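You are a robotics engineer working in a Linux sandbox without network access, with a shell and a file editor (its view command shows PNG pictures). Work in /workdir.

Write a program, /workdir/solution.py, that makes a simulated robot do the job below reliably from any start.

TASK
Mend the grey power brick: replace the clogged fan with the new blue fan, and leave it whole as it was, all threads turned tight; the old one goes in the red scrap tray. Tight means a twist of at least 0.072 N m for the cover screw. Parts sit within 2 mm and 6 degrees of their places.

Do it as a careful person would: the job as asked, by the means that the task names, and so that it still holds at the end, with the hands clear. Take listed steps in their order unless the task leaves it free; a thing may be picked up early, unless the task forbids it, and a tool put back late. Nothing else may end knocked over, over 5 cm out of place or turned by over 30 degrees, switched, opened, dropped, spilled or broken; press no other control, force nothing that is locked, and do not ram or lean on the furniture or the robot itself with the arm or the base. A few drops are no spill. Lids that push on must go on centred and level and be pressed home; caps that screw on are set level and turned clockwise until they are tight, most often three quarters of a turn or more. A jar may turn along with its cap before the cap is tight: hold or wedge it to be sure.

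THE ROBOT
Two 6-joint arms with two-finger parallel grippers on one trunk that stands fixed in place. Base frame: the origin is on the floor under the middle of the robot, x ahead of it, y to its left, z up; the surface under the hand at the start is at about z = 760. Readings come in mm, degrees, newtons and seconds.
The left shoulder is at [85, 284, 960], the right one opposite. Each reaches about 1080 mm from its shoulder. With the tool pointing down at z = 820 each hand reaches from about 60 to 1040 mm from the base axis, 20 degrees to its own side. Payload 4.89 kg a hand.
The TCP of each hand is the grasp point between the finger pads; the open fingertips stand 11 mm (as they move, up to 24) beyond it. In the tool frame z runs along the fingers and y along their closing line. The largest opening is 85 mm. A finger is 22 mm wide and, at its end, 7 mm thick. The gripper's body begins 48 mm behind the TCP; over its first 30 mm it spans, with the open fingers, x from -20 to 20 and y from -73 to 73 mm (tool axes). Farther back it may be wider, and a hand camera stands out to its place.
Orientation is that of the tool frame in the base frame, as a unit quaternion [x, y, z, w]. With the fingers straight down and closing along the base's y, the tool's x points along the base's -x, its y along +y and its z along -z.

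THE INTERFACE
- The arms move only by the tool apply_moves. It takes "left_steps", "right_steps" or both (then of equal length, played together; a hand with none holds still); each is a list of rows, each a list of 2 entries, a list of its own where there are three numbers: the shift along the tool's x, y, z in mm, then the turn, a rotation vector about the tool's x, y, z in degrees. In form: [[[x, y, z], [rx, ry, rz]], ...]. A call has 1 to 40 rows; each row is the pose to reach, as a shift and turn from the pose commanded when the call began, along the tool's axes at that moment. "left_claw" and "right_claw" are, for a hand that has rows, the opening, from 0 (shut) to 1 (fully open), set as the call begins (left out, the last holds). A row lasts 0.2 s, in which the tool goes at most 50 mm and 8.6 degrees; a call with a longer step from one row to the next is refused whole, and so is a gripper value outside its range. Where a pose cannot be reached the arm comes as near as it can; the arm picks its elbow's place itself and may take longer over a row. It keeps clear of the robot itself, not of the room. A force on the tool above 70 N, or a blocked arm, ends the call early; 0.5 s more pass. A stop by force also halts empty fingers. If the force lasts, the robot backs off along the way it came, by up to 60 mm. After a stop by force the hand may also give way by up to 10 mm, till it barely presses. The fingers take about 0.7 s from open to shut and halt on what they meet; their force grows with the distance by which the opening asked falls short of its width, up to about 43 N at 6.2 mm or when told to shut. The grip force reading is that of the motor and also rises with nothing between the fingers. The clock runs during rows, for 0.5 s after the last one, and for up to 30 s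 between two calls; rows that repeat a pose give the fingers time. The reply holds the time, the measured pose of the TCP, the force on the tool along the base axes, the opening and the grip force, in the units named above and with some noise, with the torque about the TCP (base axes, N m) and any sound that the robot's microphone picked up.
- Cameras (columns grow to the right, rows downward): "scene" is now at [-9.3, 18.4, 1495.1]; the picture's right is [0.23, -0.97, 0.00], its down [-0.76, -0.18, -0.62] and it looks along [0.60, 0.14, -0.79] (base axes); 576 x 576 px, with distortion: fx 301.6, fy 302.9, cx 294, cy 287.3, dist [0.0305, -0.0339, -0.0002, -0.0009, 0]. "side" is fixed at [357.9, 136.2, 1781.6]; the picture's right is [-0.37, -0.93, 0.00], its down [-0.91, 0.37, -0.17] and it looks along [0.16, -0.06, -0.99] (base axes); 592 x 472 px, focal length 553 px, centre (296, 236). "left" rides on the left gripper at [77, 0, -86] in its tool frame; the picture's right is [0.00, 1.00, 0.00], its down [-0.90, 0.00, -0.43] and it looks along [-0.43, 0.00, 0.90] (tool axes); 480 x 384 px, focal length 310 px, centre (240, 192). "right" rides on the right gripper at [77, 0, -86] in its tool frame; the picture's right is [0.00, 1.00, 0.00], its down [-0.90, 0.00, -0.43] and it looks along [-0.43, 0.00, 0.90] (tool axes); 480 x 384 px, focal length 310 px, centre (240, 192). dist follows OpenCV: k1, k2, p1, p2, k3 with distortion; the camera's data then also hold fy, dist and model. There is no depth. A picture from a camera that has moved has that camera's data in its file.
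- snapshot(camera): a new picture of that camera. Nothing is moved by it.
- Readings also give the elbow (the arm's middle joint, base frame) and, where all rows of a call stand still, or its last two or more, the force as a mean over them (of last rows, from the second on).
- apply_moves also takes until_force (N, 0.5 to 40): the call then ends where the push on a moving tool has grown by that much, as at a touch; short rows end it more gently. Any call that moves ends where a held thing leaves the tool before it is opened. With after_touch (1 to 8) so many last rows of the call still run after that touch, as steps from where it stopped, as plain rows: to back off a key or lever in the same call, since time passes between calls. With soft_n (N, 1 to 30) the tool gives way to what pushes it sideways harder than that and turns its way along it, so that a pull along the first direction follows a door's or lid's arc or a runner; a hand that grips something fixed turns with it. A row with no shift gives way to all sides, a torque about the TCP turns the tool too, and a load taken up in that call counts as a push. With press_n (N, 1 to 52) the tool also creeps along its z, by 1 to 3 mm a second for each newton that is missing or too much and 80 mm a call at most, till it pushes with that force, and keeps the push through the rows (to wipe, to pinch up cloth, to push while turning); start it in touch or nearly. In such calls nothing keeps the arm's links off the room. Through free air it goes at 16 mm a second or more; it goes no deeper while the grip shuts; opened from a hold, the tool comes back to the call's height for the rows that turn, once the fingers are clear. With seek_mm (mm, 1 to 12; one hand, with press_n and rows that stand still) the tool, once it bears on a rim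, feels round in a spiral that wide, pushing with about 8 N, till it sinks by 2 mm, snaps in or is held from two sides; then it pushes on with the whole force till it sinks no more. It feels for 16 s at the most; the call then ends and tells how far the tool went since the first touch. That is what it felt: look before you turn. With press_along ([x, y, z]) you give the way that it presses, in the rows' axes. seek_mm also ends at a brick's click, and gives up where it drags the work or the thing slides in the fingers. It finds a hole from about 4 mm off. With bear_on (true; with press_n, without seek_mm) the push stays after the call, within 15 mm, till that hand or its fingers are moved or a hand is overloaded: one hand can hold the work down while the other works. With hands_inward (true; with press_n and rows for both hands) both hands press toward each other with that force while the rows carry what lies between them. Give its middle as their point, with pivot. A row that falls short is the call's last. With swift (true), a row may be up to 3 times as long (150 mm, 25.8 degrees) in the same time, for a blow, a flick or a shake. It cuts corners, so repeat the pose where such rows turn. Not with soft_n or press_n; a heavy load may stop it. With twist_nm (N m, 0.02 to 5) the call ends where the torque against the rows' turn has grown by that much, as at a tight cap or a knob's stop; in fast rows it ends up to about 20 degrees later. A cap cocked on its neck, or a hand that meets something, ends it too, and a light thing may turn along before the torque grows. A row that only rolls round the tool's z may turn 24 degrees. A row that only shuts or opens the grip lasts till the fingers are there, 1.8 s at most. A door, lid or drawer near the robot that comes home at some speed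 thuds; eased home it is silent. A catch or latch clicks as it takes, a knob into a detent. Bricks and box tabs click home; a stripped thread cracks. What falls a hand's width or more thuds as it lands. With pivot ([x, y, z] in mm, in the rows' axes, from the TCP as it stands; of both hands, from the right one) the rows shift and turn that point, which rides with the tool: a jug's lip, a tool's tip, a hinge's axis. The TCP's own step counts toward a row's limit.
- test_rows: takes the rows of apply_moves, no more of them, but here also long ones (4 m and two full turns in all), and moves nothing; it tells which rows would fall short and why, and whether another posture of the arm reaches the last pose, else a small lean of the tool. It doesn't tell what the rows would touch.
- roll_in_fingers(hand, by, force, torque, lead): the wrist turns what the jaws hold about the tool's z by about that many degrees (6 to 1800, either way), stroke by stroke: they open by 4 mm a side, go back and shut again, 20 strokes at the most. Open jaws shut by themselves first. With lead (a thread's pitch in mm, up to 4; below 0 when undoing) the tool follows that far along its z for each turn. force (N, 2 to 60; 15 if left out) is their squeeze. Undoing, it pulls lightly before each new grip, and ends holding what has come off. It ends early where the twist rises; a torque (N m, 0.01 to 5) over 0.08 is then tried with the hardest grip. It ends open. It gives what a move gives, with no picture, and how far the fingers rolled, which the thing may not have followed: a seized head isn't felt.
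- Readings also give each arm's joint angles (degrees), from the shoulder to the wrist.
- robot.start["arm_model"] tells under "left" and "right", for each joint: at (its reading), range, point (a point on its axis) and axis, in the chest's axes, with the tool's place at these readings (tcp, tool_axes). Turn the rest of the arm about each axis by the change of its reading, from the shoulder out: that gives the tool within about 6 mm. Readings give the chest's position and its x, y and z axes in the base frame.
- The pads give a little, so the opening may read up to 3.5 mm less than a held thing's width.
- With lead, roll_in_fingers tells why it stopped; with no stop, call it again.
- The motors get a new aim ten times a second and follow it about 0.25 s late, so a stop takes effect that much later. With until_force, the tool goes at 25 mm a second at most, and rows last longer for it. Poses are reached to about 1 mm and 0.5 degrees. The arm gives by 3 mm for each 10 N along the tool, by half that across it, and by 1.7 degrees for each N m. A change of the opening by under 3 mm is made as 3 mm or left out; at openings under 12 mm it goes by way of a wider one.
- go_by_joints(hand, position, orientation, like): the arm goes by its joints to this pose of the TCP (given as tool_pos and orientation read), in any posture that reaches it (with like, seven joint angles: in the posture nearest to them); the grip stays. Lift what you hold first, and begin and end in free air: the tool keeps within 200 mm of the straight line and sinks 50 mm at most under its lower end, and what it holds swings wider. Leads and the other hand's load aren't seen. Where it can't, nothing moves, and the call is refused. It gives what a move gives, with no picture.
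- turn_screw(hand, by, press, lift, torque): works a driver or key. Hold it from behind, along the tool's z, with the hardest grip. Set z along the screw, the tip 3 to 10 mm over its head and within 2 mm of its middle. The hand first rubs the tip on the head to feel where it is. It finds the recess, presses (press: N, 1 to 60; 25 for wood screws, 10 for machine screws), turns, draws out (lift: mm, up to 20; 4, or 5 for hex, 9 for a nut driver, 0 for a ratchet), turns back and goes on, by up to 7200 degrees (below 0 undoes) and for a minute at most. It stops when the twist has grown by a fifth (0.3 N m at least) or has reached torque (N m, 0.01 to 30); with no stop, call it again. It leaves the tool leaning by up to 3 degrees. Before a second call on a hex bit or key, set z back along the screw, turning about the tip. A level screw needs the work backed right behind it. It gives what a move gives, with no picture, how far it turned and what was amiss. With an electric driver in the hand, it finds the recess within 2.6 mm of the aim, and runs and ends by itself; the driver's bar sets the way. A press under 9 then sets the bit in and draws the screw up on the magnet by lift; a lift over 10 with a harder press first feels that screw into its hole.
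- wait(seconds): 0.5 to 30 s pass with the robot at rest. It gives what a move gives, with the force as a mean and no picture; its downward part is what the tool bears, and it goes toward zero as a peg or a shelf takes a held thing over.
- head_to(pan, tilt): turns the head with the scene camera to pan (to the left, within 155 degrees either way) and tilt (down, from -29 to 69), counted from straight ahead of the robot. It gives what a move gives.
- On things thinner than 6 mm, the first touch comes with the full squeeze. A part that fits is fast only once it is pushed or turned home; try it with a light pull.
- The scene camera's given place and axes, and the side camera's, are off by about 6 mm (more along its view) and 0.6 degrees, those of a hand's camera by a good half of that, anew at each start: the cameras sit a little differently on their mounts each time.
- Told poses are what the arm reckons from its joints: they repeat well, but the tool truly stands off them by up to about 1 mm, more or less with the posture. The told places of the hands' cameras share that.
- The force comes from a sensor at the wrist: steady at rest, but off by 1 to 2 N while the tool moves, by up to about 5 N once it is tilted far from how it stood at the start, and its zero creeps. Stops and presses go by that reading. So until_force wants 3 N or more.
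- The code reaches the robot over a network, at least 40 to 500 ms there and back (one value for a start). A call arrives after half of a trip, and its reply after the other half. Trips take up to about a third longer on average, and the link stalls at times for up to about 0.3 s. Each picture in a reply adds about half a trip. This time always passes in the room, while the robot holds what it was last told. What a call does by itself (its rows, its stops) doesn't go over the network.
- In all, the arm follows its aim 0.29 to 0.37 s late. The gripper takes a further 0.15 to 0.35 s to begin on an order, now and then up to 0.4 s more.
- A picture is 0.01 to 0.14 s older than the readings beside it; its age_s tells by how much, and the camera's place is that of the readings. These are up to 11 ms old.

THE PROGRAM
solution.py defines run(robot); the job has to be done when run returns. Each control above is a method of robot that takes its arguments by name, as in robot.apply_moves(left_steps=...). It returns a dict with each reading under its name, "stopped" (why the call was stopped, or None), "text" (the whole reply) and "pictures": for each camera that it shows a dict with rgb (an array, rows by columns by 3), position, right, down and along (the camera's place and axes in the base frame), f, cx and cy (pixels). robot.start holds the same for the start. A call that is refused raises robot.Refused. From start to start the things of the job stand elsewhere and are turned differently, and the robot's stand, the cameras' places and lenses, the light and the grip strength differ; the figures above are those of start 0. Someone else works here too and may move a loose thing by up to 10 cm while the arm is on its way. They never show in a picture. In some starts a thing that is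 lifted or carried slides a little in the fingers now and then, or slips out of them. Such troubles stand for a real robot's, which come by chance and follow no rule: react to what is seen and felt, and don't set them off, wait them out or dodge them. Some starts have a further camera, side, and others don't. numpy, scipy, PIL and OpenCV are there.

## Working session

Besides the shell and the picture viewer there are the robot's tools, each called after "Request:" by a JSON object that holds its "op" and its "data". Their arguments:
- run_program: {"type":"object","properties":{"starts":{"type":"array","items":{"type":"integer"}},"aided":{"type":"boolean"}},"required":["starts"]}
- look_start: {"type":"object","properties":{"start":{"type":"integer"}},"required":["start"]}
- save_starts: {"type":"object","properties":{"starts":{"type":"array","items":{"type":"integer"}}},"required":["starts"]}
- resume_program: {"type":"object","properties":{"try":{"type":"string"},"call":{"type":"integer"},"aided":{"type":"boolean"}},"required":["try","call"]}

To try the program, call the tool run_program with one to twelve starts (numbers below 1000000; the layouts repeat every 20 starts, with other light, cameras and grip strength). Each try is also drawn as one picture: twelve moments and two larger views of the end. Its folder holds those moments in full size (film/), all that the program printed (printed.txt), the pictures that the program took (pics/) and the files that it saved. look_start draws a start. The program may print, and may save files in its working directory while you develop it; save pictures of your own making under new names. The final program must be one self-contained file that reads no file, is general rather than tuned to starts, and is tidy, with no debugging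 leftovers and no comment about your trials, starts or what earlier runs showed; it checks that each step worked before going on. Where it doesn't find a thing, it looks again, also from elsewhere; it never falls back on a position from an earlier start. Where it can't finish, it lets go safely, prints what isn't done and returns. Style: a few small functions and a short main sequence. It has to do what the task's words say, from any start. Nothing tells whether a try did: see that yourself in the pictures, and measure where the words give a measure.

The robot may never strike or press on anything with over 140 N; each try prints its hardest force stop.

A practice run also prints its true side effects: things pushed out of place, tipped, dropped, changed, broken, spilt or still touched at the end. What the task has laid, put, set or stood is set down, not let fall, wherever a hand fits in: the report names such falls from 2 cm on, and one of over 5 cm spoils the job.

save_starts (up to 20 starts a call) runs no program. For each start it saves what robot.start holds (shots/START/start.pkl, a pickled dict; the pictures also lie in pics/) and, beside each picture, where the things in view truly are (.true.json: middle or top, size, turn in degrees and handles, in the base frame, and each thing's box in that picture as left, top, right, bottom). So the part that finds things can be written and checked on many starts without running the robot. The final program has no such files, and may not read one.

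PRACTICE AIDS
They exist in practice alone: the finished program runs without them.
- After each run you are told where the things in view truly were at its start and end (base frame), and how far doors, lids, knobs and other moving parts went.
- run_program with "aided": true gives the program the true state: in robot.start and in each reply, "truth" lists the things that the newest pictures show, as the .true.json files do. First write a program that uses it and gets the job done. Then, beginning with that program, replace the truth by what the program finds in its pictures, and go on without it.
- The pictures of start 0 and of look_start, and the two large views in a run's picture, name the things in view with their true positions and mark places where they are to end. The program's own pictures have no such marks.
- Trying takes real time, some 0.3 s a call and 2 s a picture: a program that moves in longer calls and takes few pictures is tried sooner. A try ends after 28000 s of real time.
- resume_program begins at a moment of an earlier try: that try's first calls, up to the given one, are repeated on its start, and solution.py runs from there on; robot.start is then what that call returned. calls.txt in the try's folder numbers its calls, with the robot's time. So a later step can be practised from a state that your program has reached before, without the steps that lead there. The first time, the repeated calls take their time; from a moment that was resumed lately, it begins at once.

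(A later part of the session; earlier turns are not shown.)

```bash
cd /workdir && cat src/z_dev.py; cat dev/build.sh; cat dev/mk.py
```

```text
# ---- DEV ----
import os as _os, time as _time, pickle as _pickle, traceback as _tb
np.set_printoptions(precision=2, suppress=True, linewidth=200)
_S = {'t': 0, 'n': 0, 'truth': {}, 'T0': _time.time()}
def _log(*a):
    with open('log.txt', 'a') as f: print(f"{_S['t']:6.1f} #{_S['n']:<4d}", *a, file=f)
class _Robot:
    def __init__(s, r): s.r, s.start, s.Refused = r, r.start, r.Refused
    def __getattr__(s, name):
        def call(**kw):
            r = getattr(s.r, name)(**kw); _S['n'] += 1
            _S['t'] = r.get('time_s', _S['t'])
            if r.get('truth'): _S['truth'] = r['truth']
            if name == 'snapshot': _log('    pic', kw['camera'], sorted(_os.listdir('pics'))[-1] if _os.path.isdir('pics') else '')
            if name == 'apply_moves':
                d = 'left' if 'left_steps' in kw else 'right'
                _log('    mv', d[0], len(kw[d + '_steps']), {k: round(v, 3) for k, v in kw.items() if 'steps' not in k} or '', r[d + '_tool_pos'], 'j7', r[d + '_joint angles'][6], 'F', r[d + '_contact_force'], 'Tz', r[d + '_torque'][2], 'op', r[d + '_opening'], 'gf', r[d + '_grasp_force'], r.get('heard', ''), (r['stopped'] or '')[:110])
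            return r
        return call
def _f(v):
    if isinstance(v, Model): return v.name
    if isinstance(v, Hand): return v.side
    if isinstance(v, (Job, dict)) or callable(v): return ''
    if isinstance(v, (tuple, list)): return '(' + ' '.join(filter(None, map(_f, v))) + ')'
    if isinstance(v, float): return f'{v:.2f}'
    return str(v)
def _wrap(fn, pre=''):
    def w(*a, **k):
        if _S.get('quiet'): return fn(*a, **k)
        _S['quiet'] = fn.__name__ == 'match_askew'
        try: r = fn(*a, **k); _S['quiet'] = False
        except Exception as e:
            _log(pre + fn.__name__, _f(a), 'RAISED', repr(e)); raise
        _log(pre + fn.__name__, _f(a), k or '', '->', _f(r)); return r
    w.__name__ = fn.__name__
    return w
for _n in ('match', 'refine', 'calibrate', 'read_way_round', 'stroke'): globals()[_n] = _wrap(globals()[_n], '  ')
for _n in ('locate', 'search', 'free_spot', 'pick_up', 'take_out', 'rescue', 'drag_clear', 'match_askew', 'put_aside', 'put_in_tray', 'measure_load', 'put_on_seat', 'sits_right', 'press_hood', 'shift_brick', 'comes_up', 'undo_screw', 'tighten_screw'):
    if _n in globals(): globals()[_n] = _wrap(globals()[_n])
for _n in ('carry', 'grip', 'feel_down', 'wiggle'): setattr(Hand, _n, _wrap(getattr(Hand, _n)))
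def _truth():
    return ' | '.join(f"{t['name'][-9:]} {t['centre']} {t['yaw']} {t['tilt']}" for t in _S['truth'] if 'yaw' in t and 'centre' in t and any(k in t['name'] for k in ('cover', 'brick', 'fan', 'hood', 'duct', 'tray')))
def _save(job, name):
    d = {k: v for k, v in job.__dict__.items() if k not in ('robot', 'hands', 'worker', 'map')}
    d['_worker'] = job.worker and job.worker.side; d['_mounts'] = [h.mount for h in job.hands]
    d['_map'] = job.map and job.map.__dict__; d['_start'] = {k: v for k, v in job.robot.start.items() if k != 'truth'}
    _pickle.dump(d, open(f'state_{name}.pkl', 'wb'))
    if job.map: cv2.imwrite(f'map_{name}.png', np.uint8(job.map.bare[::-1]) * 255)
def run(robot):
    robot = _Robot(robot); steps = list(STEPS)
    if RESUME:
        d = _pickle.load(open(RESUME[0], 'rb')); now = robot.wait(seconds=0.5); robot.start = d.pop('_start')
    job = Job(robot)
    if RESUME:
        for h, m in zip(job.hands, d.pop('_mounts')): h.mount, h.reply = m, now; h.aim = h.position
        job.worker = job.hands[d.pop('_worker') == 'right']; job.map = DeskMap([], np.zeros(3)); job.map.__dict__ = d.pop('_map'); job.__dict__.update(d)
        steps = steps[[s.__name__ for s in steps].index(RESUME[1]):]
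    try:
        for step in steps:
            if step.__name__ == UNTIL: break
            _save(job, step.__name__); _log('=====', step.__name__, f"real {_time.time() - _S['T0']:.0f}", _truth())
            step(job)
        print('done', _S['t'], f"real {_time.time() - _S['T0']:.0f}")
    except Exception as e:
        print('FAILED in', step.__name__, _S['t'], repr(e)[:200]); _log(_tb.format_exc())
    clear_hands(job); _log('===== end', _truth())
#!/bin/bash
# build.sh final | dev [UNTIL] [RESUME-tuple]
cd /workdir; cat src/a_vision.py src/b_hand.py src/c_job.py > solution.py
if [ "$1" = dev ]; then cat src/z_dev.py >> solution.py; echo "UNTIL='$2'; RESUME=${3:-None}" >> solution.py; fi
python -m pyflakes solution.py 2>/dev/null; python -c "import ast;ast.parse(open('solution.py').read())"; wc -l solution.py
import sys,cv2,numpy as np,glob
# usage: mk.py out scale cols files...
out,sc,cols=sys.argv[1],float(sys.argv[2]),int(sys.argv[3])
ims=[]
for f in sys.argv[4:]:
    crop=None
    if '@' in f: f,c=f.split('@'); crop=list(map(int,c.split(',')))
    im=cv2.imread(f)
    if crop: im=im[crop[1]:crop[3],crop[0]:crop[2]]
    im=cv2.resize(im,None,fx=sc,fy=sc,interpolation=cv2.INTER_CUBIC if sc>1 else cv2.INTER_AREA)
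    cv2.putText(im,f.split('/')[-1][:-4],(3,14),0,0.5,(0,255,255),1); ims.append(im)
H=max(i.shape[0] for i in ims);W=max(i.shape[1] for i in ims)
rows=(len(ims)+cols-1)//cols
M=np.zeros((rows*H,cols*W,3),np.uint8)
for k,i in enumerate(ims): M[k//cols*H:k//cols*H+i.shape[0],k%cols*W:k%cols*W+i.shape[1]]=i
cv2.imwrite(out,M)
```

Request:
{"op": "run_program", "data": {"starts": [0,1,17,19], "aided": true}}

```text
start 0: the program ran to its end; ended at 575 s after 255 calls; force stops 0; side effects: none; picture: runs/031_start0/film.png
truly, at the start (base frame, mm): grey power brick middle [759.0, 216.0, 777.0], turned -137.0 degrees; new blue fan middle [681.0, 106.0, 765.0], turned 23.0 degrees; brick cover middle [759.0, 216.0, 797.0], turned -137.0 degrees; cover screw middle [801.0, 282.0, 799.0], turned -137.0 degrees; cover screw middle [828.0, 253.0, 799.0], turned -137.0 degrees; cover screw middle [690.0, 178.0, 799.0], turned -137.0 degrees; cover screw middle [718.0, 149.0, 799.0], turned -137.0 degrees; scrap top [387.0, -52.0, 764.0], turned -138.0 degrees; laptop power button middle [726.0, -90.0, 769.0], slid to -0.0 (shut 0.0, open 2.0); red scrap tray middle [387.0, -52.0, 771.0], turned -138.0 degrees; cleaning cloth middle [553.0, -272.0, 761.0], its own corners [[540.0, -159.0, 761.0], [442.0, -281.0, 761.0], [563.0, -382.0, 761.0], [661.0, -259.0, 761.0]], 100% lying open; cross screwdriver middle [563.0, 175.0, 775.0], turned -149.0 degrees; laptop lid middle [878.0, -166.0, 881.0], turned to 108.1 degrees (shut 0.0, open 125.0); pen middle [647.0, -364.0, 765.0], turned -127.0 degrees; stapler arm middle [749.0, -383.0, 801.0], turned to -0.0 degrees (shut 0.0, open 9.0); laptop middle [885.0, -21.0, 768.0], turned 177.0 degrees
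truly, at the end (base frame, mm): grey power brick middle [757.0, 213.0, 777.0], turned -136.0 degrees; new blue fan middle [731.0, 189.0, 795.0], turned -136.0 degrees; brick cover middle [757.0, 213.0, 797.0], turned -136.0 degrees; cover screw middle [797.0, 280.0, 802.0], turned 39.0 degrees; cover screw middle [825.0, 252.0, 802.0], turned -96.0 degrees; cover screw middle [688.0, 175.0, 802.0], turned 56.0 degrees; cover screw middle [716.0, 146.0, 801.0], turned -103.0 degrees; clogged fan middle [388.0, -52.0, 769.0], turned 135.0 degrees; scrap top [387.0, -52.0, 764.0], turned -138.0 degrees; cross screwdriver middle [563.0, 175.0, 775.0], turned -149.0 degrees; parts dish middle [902.0, 173.0, 770.0], turned -135.0 degrees; laptop middle [885.0, -21.0, 768.0], turned 177.0 degrees; laptop lid middle [878.0, -166.0, 881.0], turned to 108.1 degrees (shut 0.0, open 125.0); kitchen scale tare button middle [438.0, -756.0, 719.0], slid to -0.0 (shut 0.0, open 2.0)
truly, parts that move: laptop power button slides from 0 (shut) to 2 (open) mm: -0 at the start, -0 to -0 on the way, -0 at the end; laptop lid turns from 0 (shut) to 125 (open) degrees: 108.1 at the start, 108.1 to 108.1 on the way, 108.1 at the end; stapler arm turns from 0 (shut) to 9 (open) degrees: -0 at the start, -0 to -0 on the way, -0 at the end; kitchen scale tare button slides from 0 (shut) to 2 (open) mm: -0 at the start, -0 to -0 on the way, -0 at the end; blower rotor turns from 0 (shut) to 360 (open) degrees: -0 at the start, -0 to -0 on the way, -0 at the end
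FAILED in tighten_screws 572.0 Trouble('a screw does not get tight')

start 1: the program ran to its end; ended at 574 s after 259 calls; force stops 0; side effects: none; picture: runs/031_start1/film.png
truly, at the start (base frame, mm): grey power brick middle [602.0, -94.0, 777.0], turned -134.0 degrees; new blue fan middle [758.0, 174.0, 765.0], turned -151.0 degrees; brick cover middle [602.0, -94.0, 797.0], turned -134.0 degrees; cover screw middle [535.0, -136.0, 799.0], turned -134.0 degrees; cover screw middle [564.0, -163.0, 799.0], turned -134.0 degrees; scrap top [452.0, -90.0, 764.0], turned -112.0 degrees; cross screwdriver middle [574.0, 78.0, 775.0], turned -133.0 degrees; cleaning cloth middle [623.0, -343.0, 761.0], its own corners [[611.0, -229.0, 761.0], [513.0, -352.0, 761.0], [634.0, -452.0, 761.0], [732.0, -330.0, 761.0]], 100% lying open; pen middle [718.0, -435.0, 765.0], turned -127.0 degrees; red scrap tray middle [452.0, -90.0, 771.0], turned -112.0 degrees; stapler arm middle [820.0, -454.0, 801.0], turned to -0.0 degrees (shut 0.0, open 9.0); stapler middle [820.0, -452.0, 776.0], turned -123.0 degrees; parts dish middle [972.0, 103.0, 770.0], turned -135.0 degrees
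truly, at the end (base frame, mm): grey power brick middle [601.0, -99.0, 777.0], turned -133.0 degrees; new blue fan middle [577.0, -125.0, 795.0], turned -133.0 degrees; brick cover middle [601.0, -99.0, 797.0], turned -133.0 degrees; cover screw middle [638.0, -30.0, 802.0], turned 87.0 degrees; cover screw middle [668.0, -57.0, 802.0], turned 65.0 degrees; cover screw middle [535.0, -141.0, 802.0], turned 100.0 degrees; cover screw middle [564.0, -168.0, 801.0], turned 163.0 degrees; clogged fan middle [451.0, -91.0, 769.0], turned 161.0 degrees; scrap top [452.0, -90.0, 764.0], turned -112.0 degrees; red scrap tray middle [452.0, -90.0, 771.0], turned -112.0 degrees; cleaning cloth middle [623.0, -343.0, 761.0], its own corners [[611.0, -229.0, 761.0], [513.0, -352.0, 761.0], [634.0, -452.0, 761.0], [732.0, -330.0, 761.0]], 100% lying open; laptop power button middle [796.0, -161.0, 769.0], slid to -0.0 (shut 0.0, open 2.0); cross screwdriver middle [574.0, 78.0, 775.0], turned -133.0 degrees; pen middle [718.0, -435.0, 765.0], turned -127.0 degrees; laptop lid middle [948.0, -237.0, 881.0], turned to 108.1 degrees (shut 0.0, open 125.0)
truly, parts that move: stapler arm turns from 0 (shut) to 9 (open) degrees: -0 at the start, -0 to -0 on the way, -0 at the end; laptop lid turns from 0 (shut) to 125 (open) degrees: 108.1 at the start, 108.1 to 108.1 on the way, 108.1 at the end; laptop power button slides from 0 (shut) to 2 (open) mm: -0 at the start, -0 to -0 on the way, -0 at the end
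FAILED in tighten_screws 570.6 Trouble('a screw does not get tight')

start 17: the program ran to its end; ended at 879 s after 423 calls; force stops 0; side effects: none; picture: runs/031_start17/film.png
truly, at the start (base frame, mm): grey power brick middle [885.0, 120.0, 777.0], turned -90.0 degrees; new blue fan middle [888.0, -78.0, 765.0], turned -66.0 degrees; brick cover middle [885.0, 120.0, 797.0], turned -90.0 degrees; cover screw middle [865.0, 196.0, 799.0], turned -90.0 degrees; scrap top [790.0, -194.0, 764.0], turned 65.0 degrees; red scrap tray middle [790.0, -194.0, 771.0], turned 65.0 degrees; cross screwdriver middle [782.0, 7.0, 775.0], turned -93.0 degrees
truly, at the end (base frame, mm): grey power brick middle [873.0, 147.0, 777.0], turned -89.0 degrees; new blue fan middle [873.0, 112.0, 795.0], turned -89.0 degrees; brick cover middle [872.0, 147.0, 797.0], turned -89.0 degrees; cover screw middle [851.0, 222.0, 802.0], turned 91.0 degrees; cover screw middle [891.0, 223.0, 802.0], turned 141.0 degrees; cover screw middle [854.0, 70.0, 802.0], turned 128.0 degrees; cover screw middle [894.0, 71.0, 800.0], turned -75.0 degrees; clogged fan middle [789.0, -193.0, 769.0], turned -27.0 degrees; scrap top [790.0, -194.0, 764.0], turned 65.0 degrees; cross screwdriver middle [782.0, 7.0, 775.0], turned -93.0 degrees; parts dish middle [1015.0, 260.0, 770.0], turned -90.0 degrees; red scrap tray middle [790.0, -194.0, 771.0], turned 65.0 degrees; laptop middle [1141.0, 111.0, 768.0], turned -138.0 degrees; laptop lid middle [1238.0, 3.0, 881.0], turned to 108.1 degrees (shut 0.0, open 125.0)
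truly, parts that move: laptop lid turns from 0 (shut) to 125 (open) degrees: 108.1 at the start, 108.1 to 108.1 on the way, 108.1 at the end; blower rotor turns from 0 (shut) to 360 (open) degrees: -0 at the start, -0 to -0 on the way, -0 at the end; laptop power button slides from 0 (shut) to 2 (open) mm: -0 at the start, -0 to -0 on the way, -0 at the end; stapler arm turns from 0 (shut) to 9 (open) degrees: -0 at the start, -0 to -0 on the way, -0 at the end
FAILED in tighten_screws 875.9 Trouble('a screw does not get tight')

start 19: the program ran to its end; ended at 660 s after 299 calls; force stops 0; side effects: none; picture: runs/031_start19/film.png
truly, at the start (base frame, mm): grey power brick middle [361.0, 653.0, 777.0], turned -81.0 degrees; new blue fan middle [435.0, 496.0, 765.0], turned 174.0 degrees; brick cover middle [361.0, 653.0, 797.0], turned -81.0 degrees; cover screw middle [329.0, 724.0, 799.0], turned -81.0 degrees; scrap top [337.0, 194.0, 764.0], turned -59.0 degrees; yellow cloth middle [397.0, 986.0, 774.0], its own corners [[409.0, 1057.0, 761.0], [358.0, 990.0, 761.0], [393.0, 858.0, 761.0], [481.0, 1055.0, 761.0]], 26% lying open; red scrap tray middle [337.0, 194.0, 771.0], turned -59.0 degrees; cleaning cloth middle [633.0, 98.0, 761.0], its own corners [[544.0, 170.0, 761.0], [561.0, 13.0, 761.0], [718.0, 28.0, 761.0], [701.0, 184.0, 761.0]], 100% lying open; pen middle [765.0, 100.0, 765.0], turned -82.0 degrees; laptop power button middle [627.0, 349.0, 769.0], slid to -0.0 (shut 0.0, open 2.0)
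truly, at the end (base frame, mm): grey power brick middle [350.0, 625.0, 777.0], turned -82.0 degrees; new blue fan middle [355.0, 590.0, 795.0], turned -83.0 degrees; brick cover middle [350.0, 625.0, 797.0], turned -82.0 degrees; cover screw middle [320.0, 697.0, 802.0], turned 128.0 degrees; cover screw middle [360.0, 703.0, 802.0], turned 138.0 degrees; cover screw middle [340.0, 547.0, 802.0], turned 142.0 degrees; cover screw middle [380.0, 552.0, 801.0], turned -58.0 degrees; clogged fan middle [336.0, 194.0, 769.0], turned -149.0 degrees; scrap top [337.0, 194.0, 764.0], turned -59.0 degrees; cross screwdriver middle [277.0, 411.0, 775.0], turned -88.0 degrees; parts dish middle [565.0, 660.0, 770.0], turned -90.0 degrees; laptop middle [691.0, 511.0, 768.0], turned -138.0 degrees
truly, parts that move: laptop power button slides from 0 (shut) to 2 (open) mm: -0 at the start, -0 to -0 on the way, -0 at the end; stapler arm turns from 0 (shut) to 9 (open) degrees: -0 at the start, -0 to -0 on the way, -0 at the end; laptop lid turns from 0 (shut) to 125 (open) degrees: 108.1 at the start, 108.1 to 108.1 on the way, 108.1 at the end; blower rotor turns from 0 (shut) to 360 (open) degrees: -0 at the start, -0 to -0 on the way, -0 at the end
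FAILED in tighten_screws 656.4 Trouble('a screw does not get tight')
```

```bash
cd /workdir && awk '/===== tighten_screws/,0' runs/031_start0/log.txt | cut -c1-260 | grep -v Traceback | head -70
```

```text
 469.5 #231  ===== tighten_screws real 694 wer brick [757.0, 214.0, 777.0] -136.0 0 |  blue fan [732.0, 190.0, 795.0] -135.0 0 | ick cover [757.0, 214.0, 797.0] -136.0 0 | ver screw [797.0, 282.0, 802.0] 39.0 0 | ver screw [825.0, 253.0, 802.0] -96.0 0 | ver s
 470.7 #232      mv l 1  [785.1, 184.0, 873.0] j7 -37.9 F [0.1, -0.1, 0.0] Tz 0.01 op 84.7 gf 0.1  
 470.7 #233      pic left 273_left.png
 470.7 #233    match (power brick [756.31 214.   807.82 224.12   0.     0.  ] 30)  -> (0.92 [756.31 214.   807.82 224.12   0.     0.  ])
 470.7 #233    refine (power brick [756.31 214.   807.82 224.12   0.     0.  ]) {'lift': 3} -> (0.97 [756.35 213.99 808.11 224.32  -0.    -0.  ])
 470.7 #233  locate (left power brick [756.31 214.   807.82 224.12   0.     0.  ])  -> [756.35 213.99 807.82 224.32   0.     0.  ]
 474.9 #234      mv l 11 {'swift': 1, 'left_claw': 0.176} [716.1, 146.9, 847.2] j7 165.1 F [0.3, 0.0, 0.0] Tz 0.01 op 14.4 gf 0.2  
 477.2 #235      mv l 8 {'until_force': 5} [715.4, 146.8, 832.7] j7 165.0 F [-0.1, 0.2, 0.0] Tz 0.01 op 14.4 gf 0.1  
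 478.3 #236      mv l 2 {'left_claw': 0.176} [715.4, 146.8, 832.9] j7 165.0 F [0.1, 0.2, 0.1] Tz 0.0 op 14.4 gf 0.1  
 482.9 #237      mv l 15 {'twist_nm': 0.055, 'left_claw': 0.0} [716.2, 146.6, 832.2] j7 -91.2 F [0.5, 0.0, -0.1] Tz 0.0 op 8.9 gf 42.3  stopped in row 13 (left hand): the torque grew by the amount asked; the commanded pose is now the measured one
 482.9 #237    stroke (left [715.95 146.58 833.06] 330 24) {'twist_nm': 0.055} -> True
 486.6 #238      mv l 13 {'swift': 1, 'left_claw': 0.176} [716.3, 146.5, 832.5] j7 165.2 F [-0.2, 0.2, -0.6] Tz 0.01 op 14.4 gf 0.0  
 495.6 #239      mv l 39 {'twist_nm': 0.11, 'left_claw': 0.0} [715.5, 146.6, 832.2] j7 127.4 F [0.2, 0.4, -0.5] Tz 0.01 op 8.9 gf 42.6  
 495.6 #239    stroke (left [715.95 146.58 832.56] 38 1) {'twist_nm': 0.11} -> False
 497.5 #240      mv l 4 {'swift': 1, 'left_claw': 0.176} [715.5, 146.8, 832.4] j7 164.6 F [-0.2, 0.3, -0.2] Tz 0.02 op 14.9 gf 0.1  
 506.4 #241      mv l 39 {'twist_nm': 0.11, 'left_claw': 0.0} [715.6, 146.7, 832.3] j7 126.8 F [0.0, 0.0, -0.2] Tz 0.01 op 8.9 gf 42.6  
 506.4 #241    stroke (left [715.95 146.58 832.56] 38 1) {'twist_nm': 0.11} -> False
 508.3 #242      mv l 4 {'swift': 1, 'left_claw': 0.176} [715.8, 146.8, 832.4] j7 164.8 F [0.1, 0.0, -0.5] Tz 0.01 op 14.9 gf 0.1  
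 517.3 #243      mv l 39 {'twist_nm': 0.1, 'left_claw': 0.0} [716.4, 146.6, 832.1] j7 126.9 F [0.0, 0.1, -0.5] Tz 0.02 op 8.9 gf 43.1  
 517.3 #243    stroke (left [715.95 146.58 832.56] 38 1) {'twist_nm': 0.1} -> False
 519.2 #244      mv l 4 {'swift': 1, 'left_claw': 0.176} [715.8, 146.4, 832.8] j7 164.9 F [-0.2, -0.2, -0.3] Tz 0.0 op 14.9 gf 0.1  
 528.4 #245      mv l 39 {'twist_nm': 0.09, 'left_claw': 0.0} [716.0, 146.6, 832.6] j7 126.9 F [0.5, 0.5, -0.3] Tz 0.0 op 8.9 gf 42.5  
 528.4 #245    stroke (left [715.95 146.58 832.56] 38 1) {'twist_nm': 0.09} -> False
 530.3 #246      mv l 4 {'swift': 1, 'left_claw': 0.176} [715.9, 146.7, 832.6] j7 165.2 F [-0.2, -0.2, -0.4] Tz 0.01 op 14.9 gf 0.1  
 539.2 #247      mv l 39 {'twist_nm': 0.085, 'left_claw': 0.0} [716.2, 146.7, 832.6] j7 127.2 F [0.0, 0.0, -0.2] Tz 0.02 op 8.9 gf 42.8  
 539.2 #247    stroke (left [715.95 146.58 832.56] 38 1) {'twist_nm': 0.085} -> False
 541.1 #248      mv l 4 {'swift': 1, 'left_claw': 0.176} [716.2, 146.5, 832.5] j7 164.9 F [0.3, 0.0, -0.5] Tz 0.01 op 14.9 gf 0.1  
 550.3 #249      mv l 39 {'twist_nm': 0.08, 'left_claw': 0.0} [715.9, 146.9, 832.4] j7 126.7 F [-0.2, 0.5, -0.3] Tz -0.01 op 8.9 gf 42.8  
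 550.3 #249    stroke (left [715.95 146.58 832.56] 38 1) {'twist_nm': 0.08} -> False
 552.2 #250      mv l 4 {'swift': 1, 'left_claw': 0.176} [716.2, 146.1, 832.5] j7 165.4 F [0.2, -0.1, -0.4] Tz 0.0 op 14.9 gf 0.1  
 561.3 #251      mv l 39 {'twist_nm': 0.08, 'left_claw': 0.0} [715.7, 146.1, 832.4] j7 127.5 F [-0.5, -0.3, -0.5] Tz 0.01 op 9.1 gf 43.4  
 561.3 #251    stroke (left [715.95 146.58 832.56] 38 1) {'twist_nm': 0.08} -> False
 563.1 #252      mv l 4 {'swift': 1, 'left_claw': 0.176} [715.6, 146.1, 832.5] j7 164.8 F [0.1, 0.2, -0.3] Tz 0.01 op 14.9 gf 0.0  
 572.0 #253      mv l 39 {'twist_nm': 0.08, 'left_claw': 0.0} [715.7, 146.2, 832.5] j7 127.1 F [0.3, 0.2, -0.2] Tz 0.0 op 8.9 gf 43.1  
 572.0 #253    stroke (left [715.95 146.58 832.56] 38 1) {'twist_nm': 0.08} -> False
 572.0 #253  tighten_screw ((76 20)) RAISED Trouble('a screw does not get tight')
  File "solution.py", line 1125, in run
    step(job)
    ~~~~^^^^^
  File "solution.py", line 1030, in tighten_screws
    tighten_screw(job, corner)
    ~~~~~~~~~~~~~^^^^^^^^^^^^^
  File "solution.py", line 1094, in w
    try: r = fn(*a, **k); _S['quiet'] = False
             ~~^^^^^^^^^
  File "solution.py", line 985, in tighten_screw
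    raise Trouble("a screw does not get tight")
<run_path>.Trouble: a screw does not get tight

 574.0 #254      mv l 3 {'left_claw': 0.269} [715.4, 146.5, 872.3] j7 126.5 F [0.1, 0.3, -0.5] Tz 0.0 op 22.3 gf 0.1  
 575.3 #255      mv l 3 {'swift': 1} [715.8, 147.1, 1050.6] j7 126.5 F [0.1, 0.2, -0.1] Tz 0.01 op 22.3 gf 0.1  
 575.3 #255  ===== end wer brick [757.0, 213.0, 777.0] -136.0 0 |  blue fan [731.0, 189.0, 795.0] -136.0 0 | ick cover [757.0, 213.0, 797.0] -136.0 0 | ver screw [797.0, 280.0, 802.0] 39.0 0 | ver screw [825.0, 252.0, 802.0] -96.0 0 | ver screw [688.0, 175.0, 
```

```bash
cd /workdir && awk '/===== close_up/,/===== tighten_screws/' runs/031_start0/log.txt | cut -c1-240 | head -120
```

```text
 399.4 #187  ===== close_up real 608 wer brick [758.0, 215.0, 777.0] -136.0 0 |  blue fan [733.0, 190.0, 795.0] -135.0 0 | ick cover [726.0, 323.0, 770.0] -136.0 0 | ver screw [794.0, 361.0, 773.0] 71.0 0 | ver screw [658.0, 284.0, 773.0] 5
 400.9 #188      mv l 1  [786.7, 184.2, 854.5] j7 -37.4 F [0.2, 0.2, 0.5] Tz 0.02 op 85.2 gf 0.0  
 400.9 #189      pic left 226_left.png
 400.9 #189    match (open case [757.36 214.28 789.52 224.49   0.     0.  ] 30)  -> (0.70 [757.36 214.28 789.52 224.49   0.     0.  ])
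 400.9 #189    refine (open case [757.36 214.28 789.52 224.49   0.     0.  ]) {'lift': 3} -> (0.97 [757.24 214.16 790.05 224.47  -0.    -0.  ])
 400.9 #189  locate (left open case [757.36 214.28 789.52 224.49   0.     0.  ])  -> [757.24 214.16 789.52 224.47   0.     0.  ]
 403.0 #190      mv l 3 {'swift': 1} [907.0, 301.2, 832.5] j7 -46.6 F [-0.2, 0.1, 0.0] Tz 0.0 op 85.2 gf 0.0  
 403.0 #191      pic left 228_left.png
 403.0 #191    match (fan hood [877.77 330.89 768.32 224.3    0.     0.  ] 30)  -> (0.91 [879.02 332.11 768.32 224.3    0.     0.  ])
 403.0 #191    refine (fan hood [879.02 332.11 768.32 224.3    0.     0.  ]) {'lift': 3} -> (0.76 [879.03 331.01 768.2  224.29  -0.     0.  ])
 403.0 #191  locate (left fan hood [877.77 330.89 768.32 224.3    0.     0.  ])  -> [879.03 331.01 768.32 224.29   0.     0.  ]
 406.0 #192      mv l 6 {'swift': 1, 'left_claw': 0.694} [879.0, 330.4, 838.9] j7 40.9 F [0.3, 0.1, 0.0] Tz 0.0 op 59.3 gf 0.1  
 409.1 #193      mv l 12 {'until_force': 8} [878.8, 331.0, 783.6] j7 41.2 F [-0.3, 0.1, 0.5] Tz 0.03 op 59.3 gf 0.0  
 411.3 #194      mv l 1 {'left_claw': 0.0} [878.8, 331.0, 783.7] j7 41.1 F [0.1, 0.2, 0.5] Tz 0.03 op 45.1 gf 42.7  
 411.3 #194  grip (left fan hood [879.03 331.01 768.32 224.29   0.     0.  ] 44.29)  -> True
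 413.0 #195      mv l 5  [878.9, 331.1, 831.6] j7 41.3 F [-0.4, 0.0, -0.6] Tz 0.01 op 45.1 gf 42.6  
 413.0 #195  pick_up (fan hood left [731.46 188.84 804.42 224.49   0.     0.  ])  -> left
 414.1 #197      pic left 235_left.png
 414.1 #197    match (fan hood [879.23 331.11 816.22 224.29   0.     0.  ] 10 8)  -> (0.63 [878.01 329.92 816.22 224.29   0.     0.  ])
 414.1 #197    refine (fan hood [879.23 331.11 816.22 224.29   0.     0.  ]) {'lift': 3, 'tilt': 3} -> (0.79 [879.31 331.19 817.14 224.51  -0.44  -0.6 ])
 414.1 #197    refine (fan hood [878.01 329.92 816.22 224.29   0.     0.  ]) {'lift': 3, 'tilt': 3} -> (0.78 [879.32 331.2  817.11 224.51  -0.42  -0.61])
 414.1 #197  measure_load (left)  -> True
 416.5 #198      mv l 7  [731.6, 188.4, 831.9] j7 52.4 F [0.0, 0.4, -0.3] Tz 0.0 op 45.1 gf 42.5  
 416.5 #198  carry (left [731.34 188.73 804.42 224.47   0.     0.  ])  -> 818.87
 417.7 #200      pic left 238_left.png
 417.7 #200    refine (open case [757.24 214.16 789.52 224.47   0.     0.  ]) {'lift': 3} -> (0.78 [757.18 214.09 790.22 224.45  -0.    -0.  ])
 417.7 #200    match (fan hood [731.91 188.69 817.44 224.51   0.     0.  ] 10 8)  -> (0.19 [723.71 182.35 817.44 227.18   0.     0.  ])
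 417.7 #200    refine (fan hood [731.91 188.69 817.44 224.51   0.     0.  ]) {'lift': 3, 'tilt': 3} -> (0.42 [732.19 188.86 816.18 222.96   0.5    0.28])
 417.7 #200    refine (fan hood [723.71 182.35 817.44 227.18   0.     0.  ]) {'lift': 3, 'tilt': 3} -> (0.27 [723.35 182.1  818.88 228.96  19.48   5.06])
 417.7 #200  measure_load (left)  -> False
 418.9 #201      mv l 1  [730.4, 188.5, 831.9] j7 52.6 F [0.2, -0.1, 0.0] Tz 0.0 op 45.1 gf 42.6  
 418.9 #201  carry (left [731.34 188.73 804.42 224.47   0.     0.  ])  -> 818.87
 420.1 #202      mv l 2 {'until_force': 8} [730.4, 188.4, 825.1] j7 52.5 F [-0.2, 0.3, 0.0] Tz 0.01 op 45.1 gf 42.2  
 421.9 #203      mv l 11 {'until_force': 4} [730.5, 188.5, 823.0] j7 52.5 F [0.0, -0.2, 0.3] Tz 0.03 op 45.1 gf 42.4  stopped in row 6 (left hand): the force on the tool changed by as much as was asked; the commanded pose now li
 421.9 #203  feel_down (left 818.87)  -> 4.13
 425.8 #204      mv l 16 {'press_n': 3.5} [730.8, 188.9, 819.1] j7 52.5 F [-0.7, 0.6, 2.9] Tz 0.01 op 45.1 gf 42.4  
 425.8 #204  wiggle (left 0.17 0.70)  -> None
 427.9 #205      mv l 4 {'left_claw': 0.694} [730.9, 188.9, 873.4] j7 52.6 F [-0.1, -0.3, -0.5] Tz 0.0 op 59.3 gf 0.1  
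 429.6 #206      mv l 2 {'left_claw': 0.282} [730.8, 188.9, 839.6] j7 52.5 F [0.1, -0.1, 0.2] Tz 0.02 op 24.0 gf 0.0  
 430.8 #207      mv l 2 {'until_force': 8} [731.1, 189.0, 833.4] j7 52.6 F [0.0, 0.2, 0.1] Tz 0.01 op 24.0 gf 0.1  
 433.2 #208      mv l 10 {'until_force': 4} [730.8, 188.9, 828.9] j7 52.4 F [-0.4, 0.2, 1.3] Tz 0.01 op 24.5 gf 0.5  stopped in row 9 (left hand): the force on the tool changed by as much as was asked; the commanded pose now li
 433.2 #208  feel_down (left 828.29)  -> 0.61
 435.5 #209      mv l 8 {'press_n': 22} [731.3, 188.6, 827.6] j7 52.5 F [-4.7, 1.0, 19.9] Tz 0.02 op 22.3 gf 4.9 snap 
 436.9 #210      mv l 4 {'left_claw': 0.282} [731.2, 188.5, 873.5] j7 52.5 F [-0.1, -0.2, -0.2] Tz 0.01 op 24.0 gf 0.1  stopped in row 4 (left hand): the held thing left the tool; the commanded pose is now the measured one
 436.9 #210  press_hood ()  -> True
 436.9 #210  put_on_seat (left)  -> True
 439.4 #211      mv l 6 {'swift': 1, 'left_claw': 1.0} [786.6, 184.6, 854.6] j7 -37.8 F [-0.5, -0.1, 0.2] Tz 0.01 op 85.2 gf 0.2  
 439.4 #212      pic left 251_left.png
 439.4 #212    match (open case [757.24 214.16 789.52 224.47   0.     0.  ] 30)  -> (0.75 [755.72 215.71 789.52 224.47   0.     0.  ])
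 439.4 #212    refine (open case [755.72 215.71 789.52 224.47   0.     0.  ]) {'lift': 3} -> (0.92 [756.31 214.   789.89 224.12  -0.    -0.  ])
 439.4 #212  locate (left open case [757.24 214.16 789.52 224.47   0.     0.  ])  -> [756.31 214.   789.52 224.12   0.     0.  ]
 441.5 #213      mv l 3 {'swift': 1} [754.1, 292.1, 846.0] j7 -46.4 F [0.0, -0.2, -0.3] Tz 0.01 op 85.2 gf 0.0  
 441.5 #214      pic left 253_left.png
 441.5 #214    match (cover [725.26 322.74 780.82 224.08   0.     0.  ] 30)  -> (0.91 [725.26 322.74 780.82 224.08   0.     0.  ])
 441.5 #214    refine (cover [725.26 322.74 780.82 224.08   0.     0.  ]) {'lift': 3} -> (0.97 [724.9  322.72 781.03 224.25   0.    -0.  ])
 441.5 #214  locate (left cover [725.26 322.74 780.82 224.08   0.     0.  ])  -> [724.9  322.72 780.82 224.25   0.     0.  ]
 441.5 #215      pic left 254_left.png
 441.5 #215    read_way_round (cover [724.9  322.72 780.82 224.25   0.     0.  ])  -> [724.9  322.72 780.82 224.25   0.     0.  ]
 444.5 #216      mv l 6 {'swift': 1, 'left_claw': 0.847} [724.9, 323.1, 845.8] j7 41.3 F [0.4, -0.2, 0.0] Tz 0.01 op 72.5 gf 0.0  
 447.6 #217      mv l 12 {'until_force': 8} [724.9, 322.9, 789.9] j7 41.2 F [-0.2, -0.1, 0.1] Tz 0.04 op 72.5 gf 0.0  
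 449.6 #218      mv l 1 {'left_claw': 0.0} [724.6, 322.8, 790.0] j7 41.2 F [0.0, 0.3, 0.5] Tz 0.03 op 58.1 gf 42.7  
 449.6 #218  grip (left cover [724.9  322.72 780.82 224.25   0.     0.  ] 44.25)  -> True
 451.3 #219      mv l 5  [724.7, 322.9, 837.4] j7 41.2 F [-0.1, 0.1, -1.4] Tz 0.01 op 58.1 gf 42.6  
 451.3 #219  pick_up (cover left [757.24 214.16 807.82 224.47   0.     0.  ])  -> left
 452.4 #221      pic left 260_left.png
 452.4 #221    match (cover [724.8  322.82 828.92 224.25   0.     0.  ] 10 8)  -> (0.60 [726.33 324.31 828.92 224.25   0.     0.  ])
 452.4 #221    refine (cover [724.8  322.82 828.92 224.25   0.     0.  ]) {'lift': 3, 'tilt': 3} -> (0.90 [724.3  322.63 829.04 224.36   0.08  -0.42])
 452.4 #221    refine (cover [726.33 324.31 828.92 224.25   0.     0.  ]) {'lift': 3, 'tilt': 3} -> (0.91 [724.3  322.63 829.05 224.36   0.09  -0.36])
 452.4 #221  measure_load (left)  -> True
 454.2 #222      mv l 4  [756.1, 213.3, 838.0] j7 49.7 F [-0.2, 0.3, -0.9] Tz 0.02 op 58.1 gf 42.1  
 454.2 #222  carry (left [756.31 214.   807.82 224.12   0.     0.  ])  -> 816.87
 455.4 #224      pic left 264_left.png
 455.4 #224    match (cover [755.99 213.63 829.15 224.     0.     0.  ] 10 8)  -> (0.59 [757.53 215.11 829.15 224.     0.     0.  ])
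 455.4 #224    refine (cover [755.99 213.63 829.15 224.     0.     0.  ]) {'lift': 3, 'tilt': 3} -> (0.89 [755.97 213.68 829.05 223.92  -0.11   0.07])
 455.4 #224    refine (cover [757.53 215.11 829.15 224.     0.     0.  ]) {'lift': 3, 'tilt': 3} -> (0.89 [755.97 213.68 829.05 223.92  -0.11   0.08])
 455.4 #224  measure_load (left)  -> True
 456.6 #225      mv l 1  [756.7, 215.2, 837.9] j7 49.6 F [0.0, 0.3, -0.4] Tz 0.01 op 58.1 gf 42.3  
 456.6 #225  carry (left [756.31 214.   807.82 224.12   0.     0.  ])  -> 816.96
 457.9 #226      mv l 3 {'until_force': 8} [756.8, 214.9, 823.1] j7 49.6 F [-0.5, -0.1, -0.2] Tz 0.03 op 58.1 gf 42.7  
 460.3 #227      mv l 11 {'until_force': 4} [757.3, 214.6, 819.9] j7 50.1 F [0.5, 0.5, 0.0] Tz -0.04 op 58.1 gf 42.6  stopped in row 9 (left hand): the force on the tool changed by as much as was asked; the commanded pose now li
 460.3 #227  feel_down (left 816.96)  -> 2.94
 464.2 #228      mv l 16 {'press_n': 3.5} [756.6, 214.1, 817.1] j7 50.2 F [0.0, 0.3, 2.9] Tz 0.03 op 58.1 gf 42.5  
 464.2 #228  wiggle (left 0.70 0.70)  -> None
 466.6 #229      mv l 4 {'left_claw': 0.847} [756.3, 214.3, 871.0] j7 50.1 F [-0.2, 0.4, -0.7] Tz -0.01 op 72.0 gf 0.0  
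 469.5 #230      mv l 6 {'swift': 1, 'left_claw': 1.0} [786.1, 183.8, 871.5] j7 -38.0 F [-0.4, 0.3, -0.4] Tz 0.01 op 84.7 gf 0.0  
 469.5 #231      pic left 271_left.png
 469.5 #231    refine (cover [756.31 214.   807.82 224.12   0.     0.  ]) {'lift': 3} -> (0.98 [756.18 213.78 807.98 224.29  -0.    -0.  ])
 469.5 #231  sits_right (cover)  -> True
 469.5 #231  put_on_seat (left)  -> True
 469.5 #231  ===== tighten_screws real 694 wer brick [757.0, 214.0, 777.0] -136.0 0 |  blue fan [732.0, 190.0, 795.0] -135.0 0 | ick cover [757.0, 214.0, 797.0] -136.0 0 | ver screw [797.0, 282.0, 802.0] 39.0 0 | ver screw [825.0, 253.0, 80
```

```bash
cd /workdir && for s in 1 17 19; do echo == $s; awk '/===== tighten_screws/,0' runs/031_start$s/log.txt | grep -E "twist_nm" | grep 'mv' | cut -c1-200 | head -14; done; grep -E "=====" runs/031_start17/log.txt | cut -c1-60
```

```text
== 1
 479.1 #241      mv l 15 {'twist_nm': 0.055, 'left_claw': 0.0} [564.2, -168.7, 833.0] j7 -162.6 F [0.3, -0.2, 0.2] Tz -0.01 op 9.2 gf 31.9  stopped in row 15 (left hand): the torque grew by the amount
 492.4 #243      mv l 39 {'twist_nm': 0.11, 'left_claw': 0.0} [564.5, -168.9, 833.2] j7 127.1 F [-0.2, -0.2, 0.1] Tz -0.01 op 8.8 gf 31.8  
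 503.2 #245      mv l 39 {'twist_nm': 0.11, 'left_claw': 0.0} [564.4, -169.1, 833.5] j7 127.1 F [-0.1, -0.5, 0.1] Tz 0.01 op 9.2 gf 32.1  
 514.3 #247      mv l 39 {'twist_nm': 0.1, 'left_claw': 0.0} [564.3, -169.1, 833.4] j7 127.1 F [0.0, -0.3, 0.0] Tz 0.01 op 9.2 gf 32.1  
 525.2 #249      mv l 39 {'twist_nm': 0.09, 'left_claw': 0.0} [564.3, -169.4, 833.3] j7 127.0 F [-0.3, -0.6, 0.1] Tz 0.0 op 8.8 gf 32.1  
 536.0 #251      mv l 39 {'twist_nm': 0.085, 'left_claw': 0.0} [565.0, -169.3, 833.4] j7 126.9 F [-0.3, -0.8, -0.2] Tz 0.01 op 8.8 gf 31.3  
 546.9 #253      mv l 39 {'twist_nm': 0.08, 'left_claw': 0.0} [564.6, -169.5, 833.8] j7 127.1 F [0.1, -0.7, -0.1] Tz 0.01 op 8.4 gf 32.1  
 559.5 #255      mv l 39 {'twist_nm': 0.08, 'left_claw': 0.0} [564.4, -168.5, 833.8] j7 127.0 F [0.0, -0.8, 0.1] Tz 0.02 op 8.8 gf 31.5  
 570.6 #257      mv l 39 {'twist_nm': 0.08, 'left_claw': 0.0} [564.5, -168.8, 833.0] j7 126.9 F [0.1, -0.3, 0.3] Tz 0.02 op 8.8 gf 32.3  
== 17
 775.2 #403      mv l 15 {'twist_nm': 0.055, 'left_claw': 0.0} [894.3, 71.0, 832.5] j7 -165.2 F [-0.4, 0.7, -1.0] Tz 0.01 op 8.8 gf 40.5  
 784.2 #405      mv l 15 {'twist_nm': 0.055, 'left_claw': 0.0} [894.0, 71.9, 831.8] j7 -133.8 F [0.7, 1.2, -1.2] Tz 0.0 op 8.8 gf 40.7  stopped in row 15 (left hand): the torque grew by the amount ask
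 797.2 #407      mv l 39 {'twist_nm': 0.11, 'left_claw': 0.0} [893.9, 71.6, 832.4] j7 127.4 F [-0.2, 1.6, 0.1] Tz 0.0 op 8.8 gf 41.0  
 808.3 #409      mv l 39 {'twist_nm': 0.11, 'left_claw': 0.0} [893.8, 71.7, 832.4] j7 126.7 F [0.1, 1.1, -0.7] Tz 0.0 op 8.8 gf 41.1  
 819.3 #411      mv l 39 {'twist_nm': 0.1, 'left_claw': 0.0} [893.1, 71.3, 832.8] j7 127.1 F [0.0, 0.9, -0.6] Tz 0.0 op 8.8 gf 40.7  
 830.2 #413      mv l 39 {'twist_nm': 0.09, 'left_claw': 0.0} [893.5, 71.2, 832.2] j7 126.9 F [0.0, 0.9, -0.6] Tz -0.01 op 8.8 gf 40.5  
 842.1 #415      mv l 39 {'twist_nm': 0.085, 'left_claw': 0.0} [893.5, 71.3, 832.4] j7 127.2 F [-0.7, 1.3, -0.2] Tz -0.02 op 8.8 gf 40.5  
 853.1 #417      mv l 39 {'twist_nm': 0.08, 'left_claw': 0.0} [893.1, 71.1, 832.1] j7 127.0 F [0.1, 1.7, -0.3] Tz 0.02 op 8.8 gf 41.3  
 864.4 #419      mv l 39 {'twist_nm': 0.08, 'left_claw': 0.0} [893.4, 71.3, 832.1] j7 126.9 F [-0.3, 0.9, -0.6] Tz -0.01 op 8.8 gf 41.0  
 875.9 #421      mv l 39 {'twist_nm': 0.08, 'left_claw': 0.0} [893.6, 70.5, 832.3] j7 126.7 F [-0.7, 1.3, -0.8] Tz 0.0 op 8.8 gf 40.4  
== 19
 566.3 #281      mv l 15 {'twist_nm': 0.055, 'left_claw': 0.0} [381.9, 552.5, 832.4] j7 -51.2 F [0.0, 0.8, -0.2] Tz -0.03 op 8.8 gf 29.9  stopped in row 12 (left hand): the torque grew by the amount a
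 579.0 #283      mv l 39 {'twist_nm': 0.11, 'left_claw': 0.0} [381.9, 552.0, 832.5] j7 129.4 F [-0.3, -0.3, 0.2] Tz 0.01 op 8.8 gf 29.6  
 589.8 #285      mv l 39 {'twist_nm': 0.11, 'left_claw': 0.0} [381.9, 551.9, 832.4] j7 127.0 F [-0.1, -0.3, 0.4] Tz 0.01 op 8.8 gf 29.7  
 600.9 #287      mv l 39 {'twist_nm': 0.1, 'left_claw': 0.0} [382.1, 552.0, 832.4] j7 127.4 F [0.2, 0.2, 0.4] Tz 0.01 op 8.8 gf 30.0  
 612.4 #289      mv l 39 {'twist_nm': 0.09, 'left_claw': 0.0} [381.5, 552.2, 832.3] j7 126.9 F [0.5, -0.8, 0.5] Tz 0.01 op 8.8 gf 29.9  
 623.5 #291      mv l 39 {'twist_nm': 0.085, 'left_claw': 0.0} [381.6, 551.9, 832.4] j7 127.2 F [-0.2, -0.4, 0.5] Tz 0.0 op 8.8 gf 29.5  
 634.6 #293      mv l 39 {'twist_nm': 0.08, 'left_claw': 0.0} [381.8, 552.4, 832.5] j7 126.8 F [0.3, -0.1, 0.7] Tz 0.0 op 9.1 gf 29.5  
 645.5 #295      mv l 39 {'twist_nm': 0.08, 'left_claw': 0.0} [381.5, 552.2, 832.5] j7 127.0 F [-0.1, -1.0, 0.2] Tz 0.02 op 8.8 gf 29.5  
 656.4 #297      mv l 39 {'twist_nm': 0.08, 'left_claw': 0.0} [382.0, 552.1, 832.6] j7 127.1 F [0.0, -0.2, 0.2] Tz 0.0 op 8.8 gf 29.4  
   0.0 #0    ===== survey real 0 
  85.2 #61   ===== make_room real 95 wer brick [885.0, 120.0
 188.3 #134  ===== get_bearings real 224 wer brick [870.0, 1
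 213.5 #154  ===== undo_screws real 250 wer brick [870.0, 15
 432.3 #226  ===== open_up real 636 wer brick [871.0, 148.0,
 527.5 #268  ===== scrap_old_fan real 747 wer brick [870.0, 
 601.4 #306  ===== fit_new_fan real 812 wer brick [870.0, 14
 688.4 #354  ===== close_up real 885 wer brick [870.0, 148.0
 760.2 #397  ===== tighten_screws real 974 wer brick [872.0,
 879.2 #423  ===== end wer brick [873.0, 147.0, 777.0] -89.0
```

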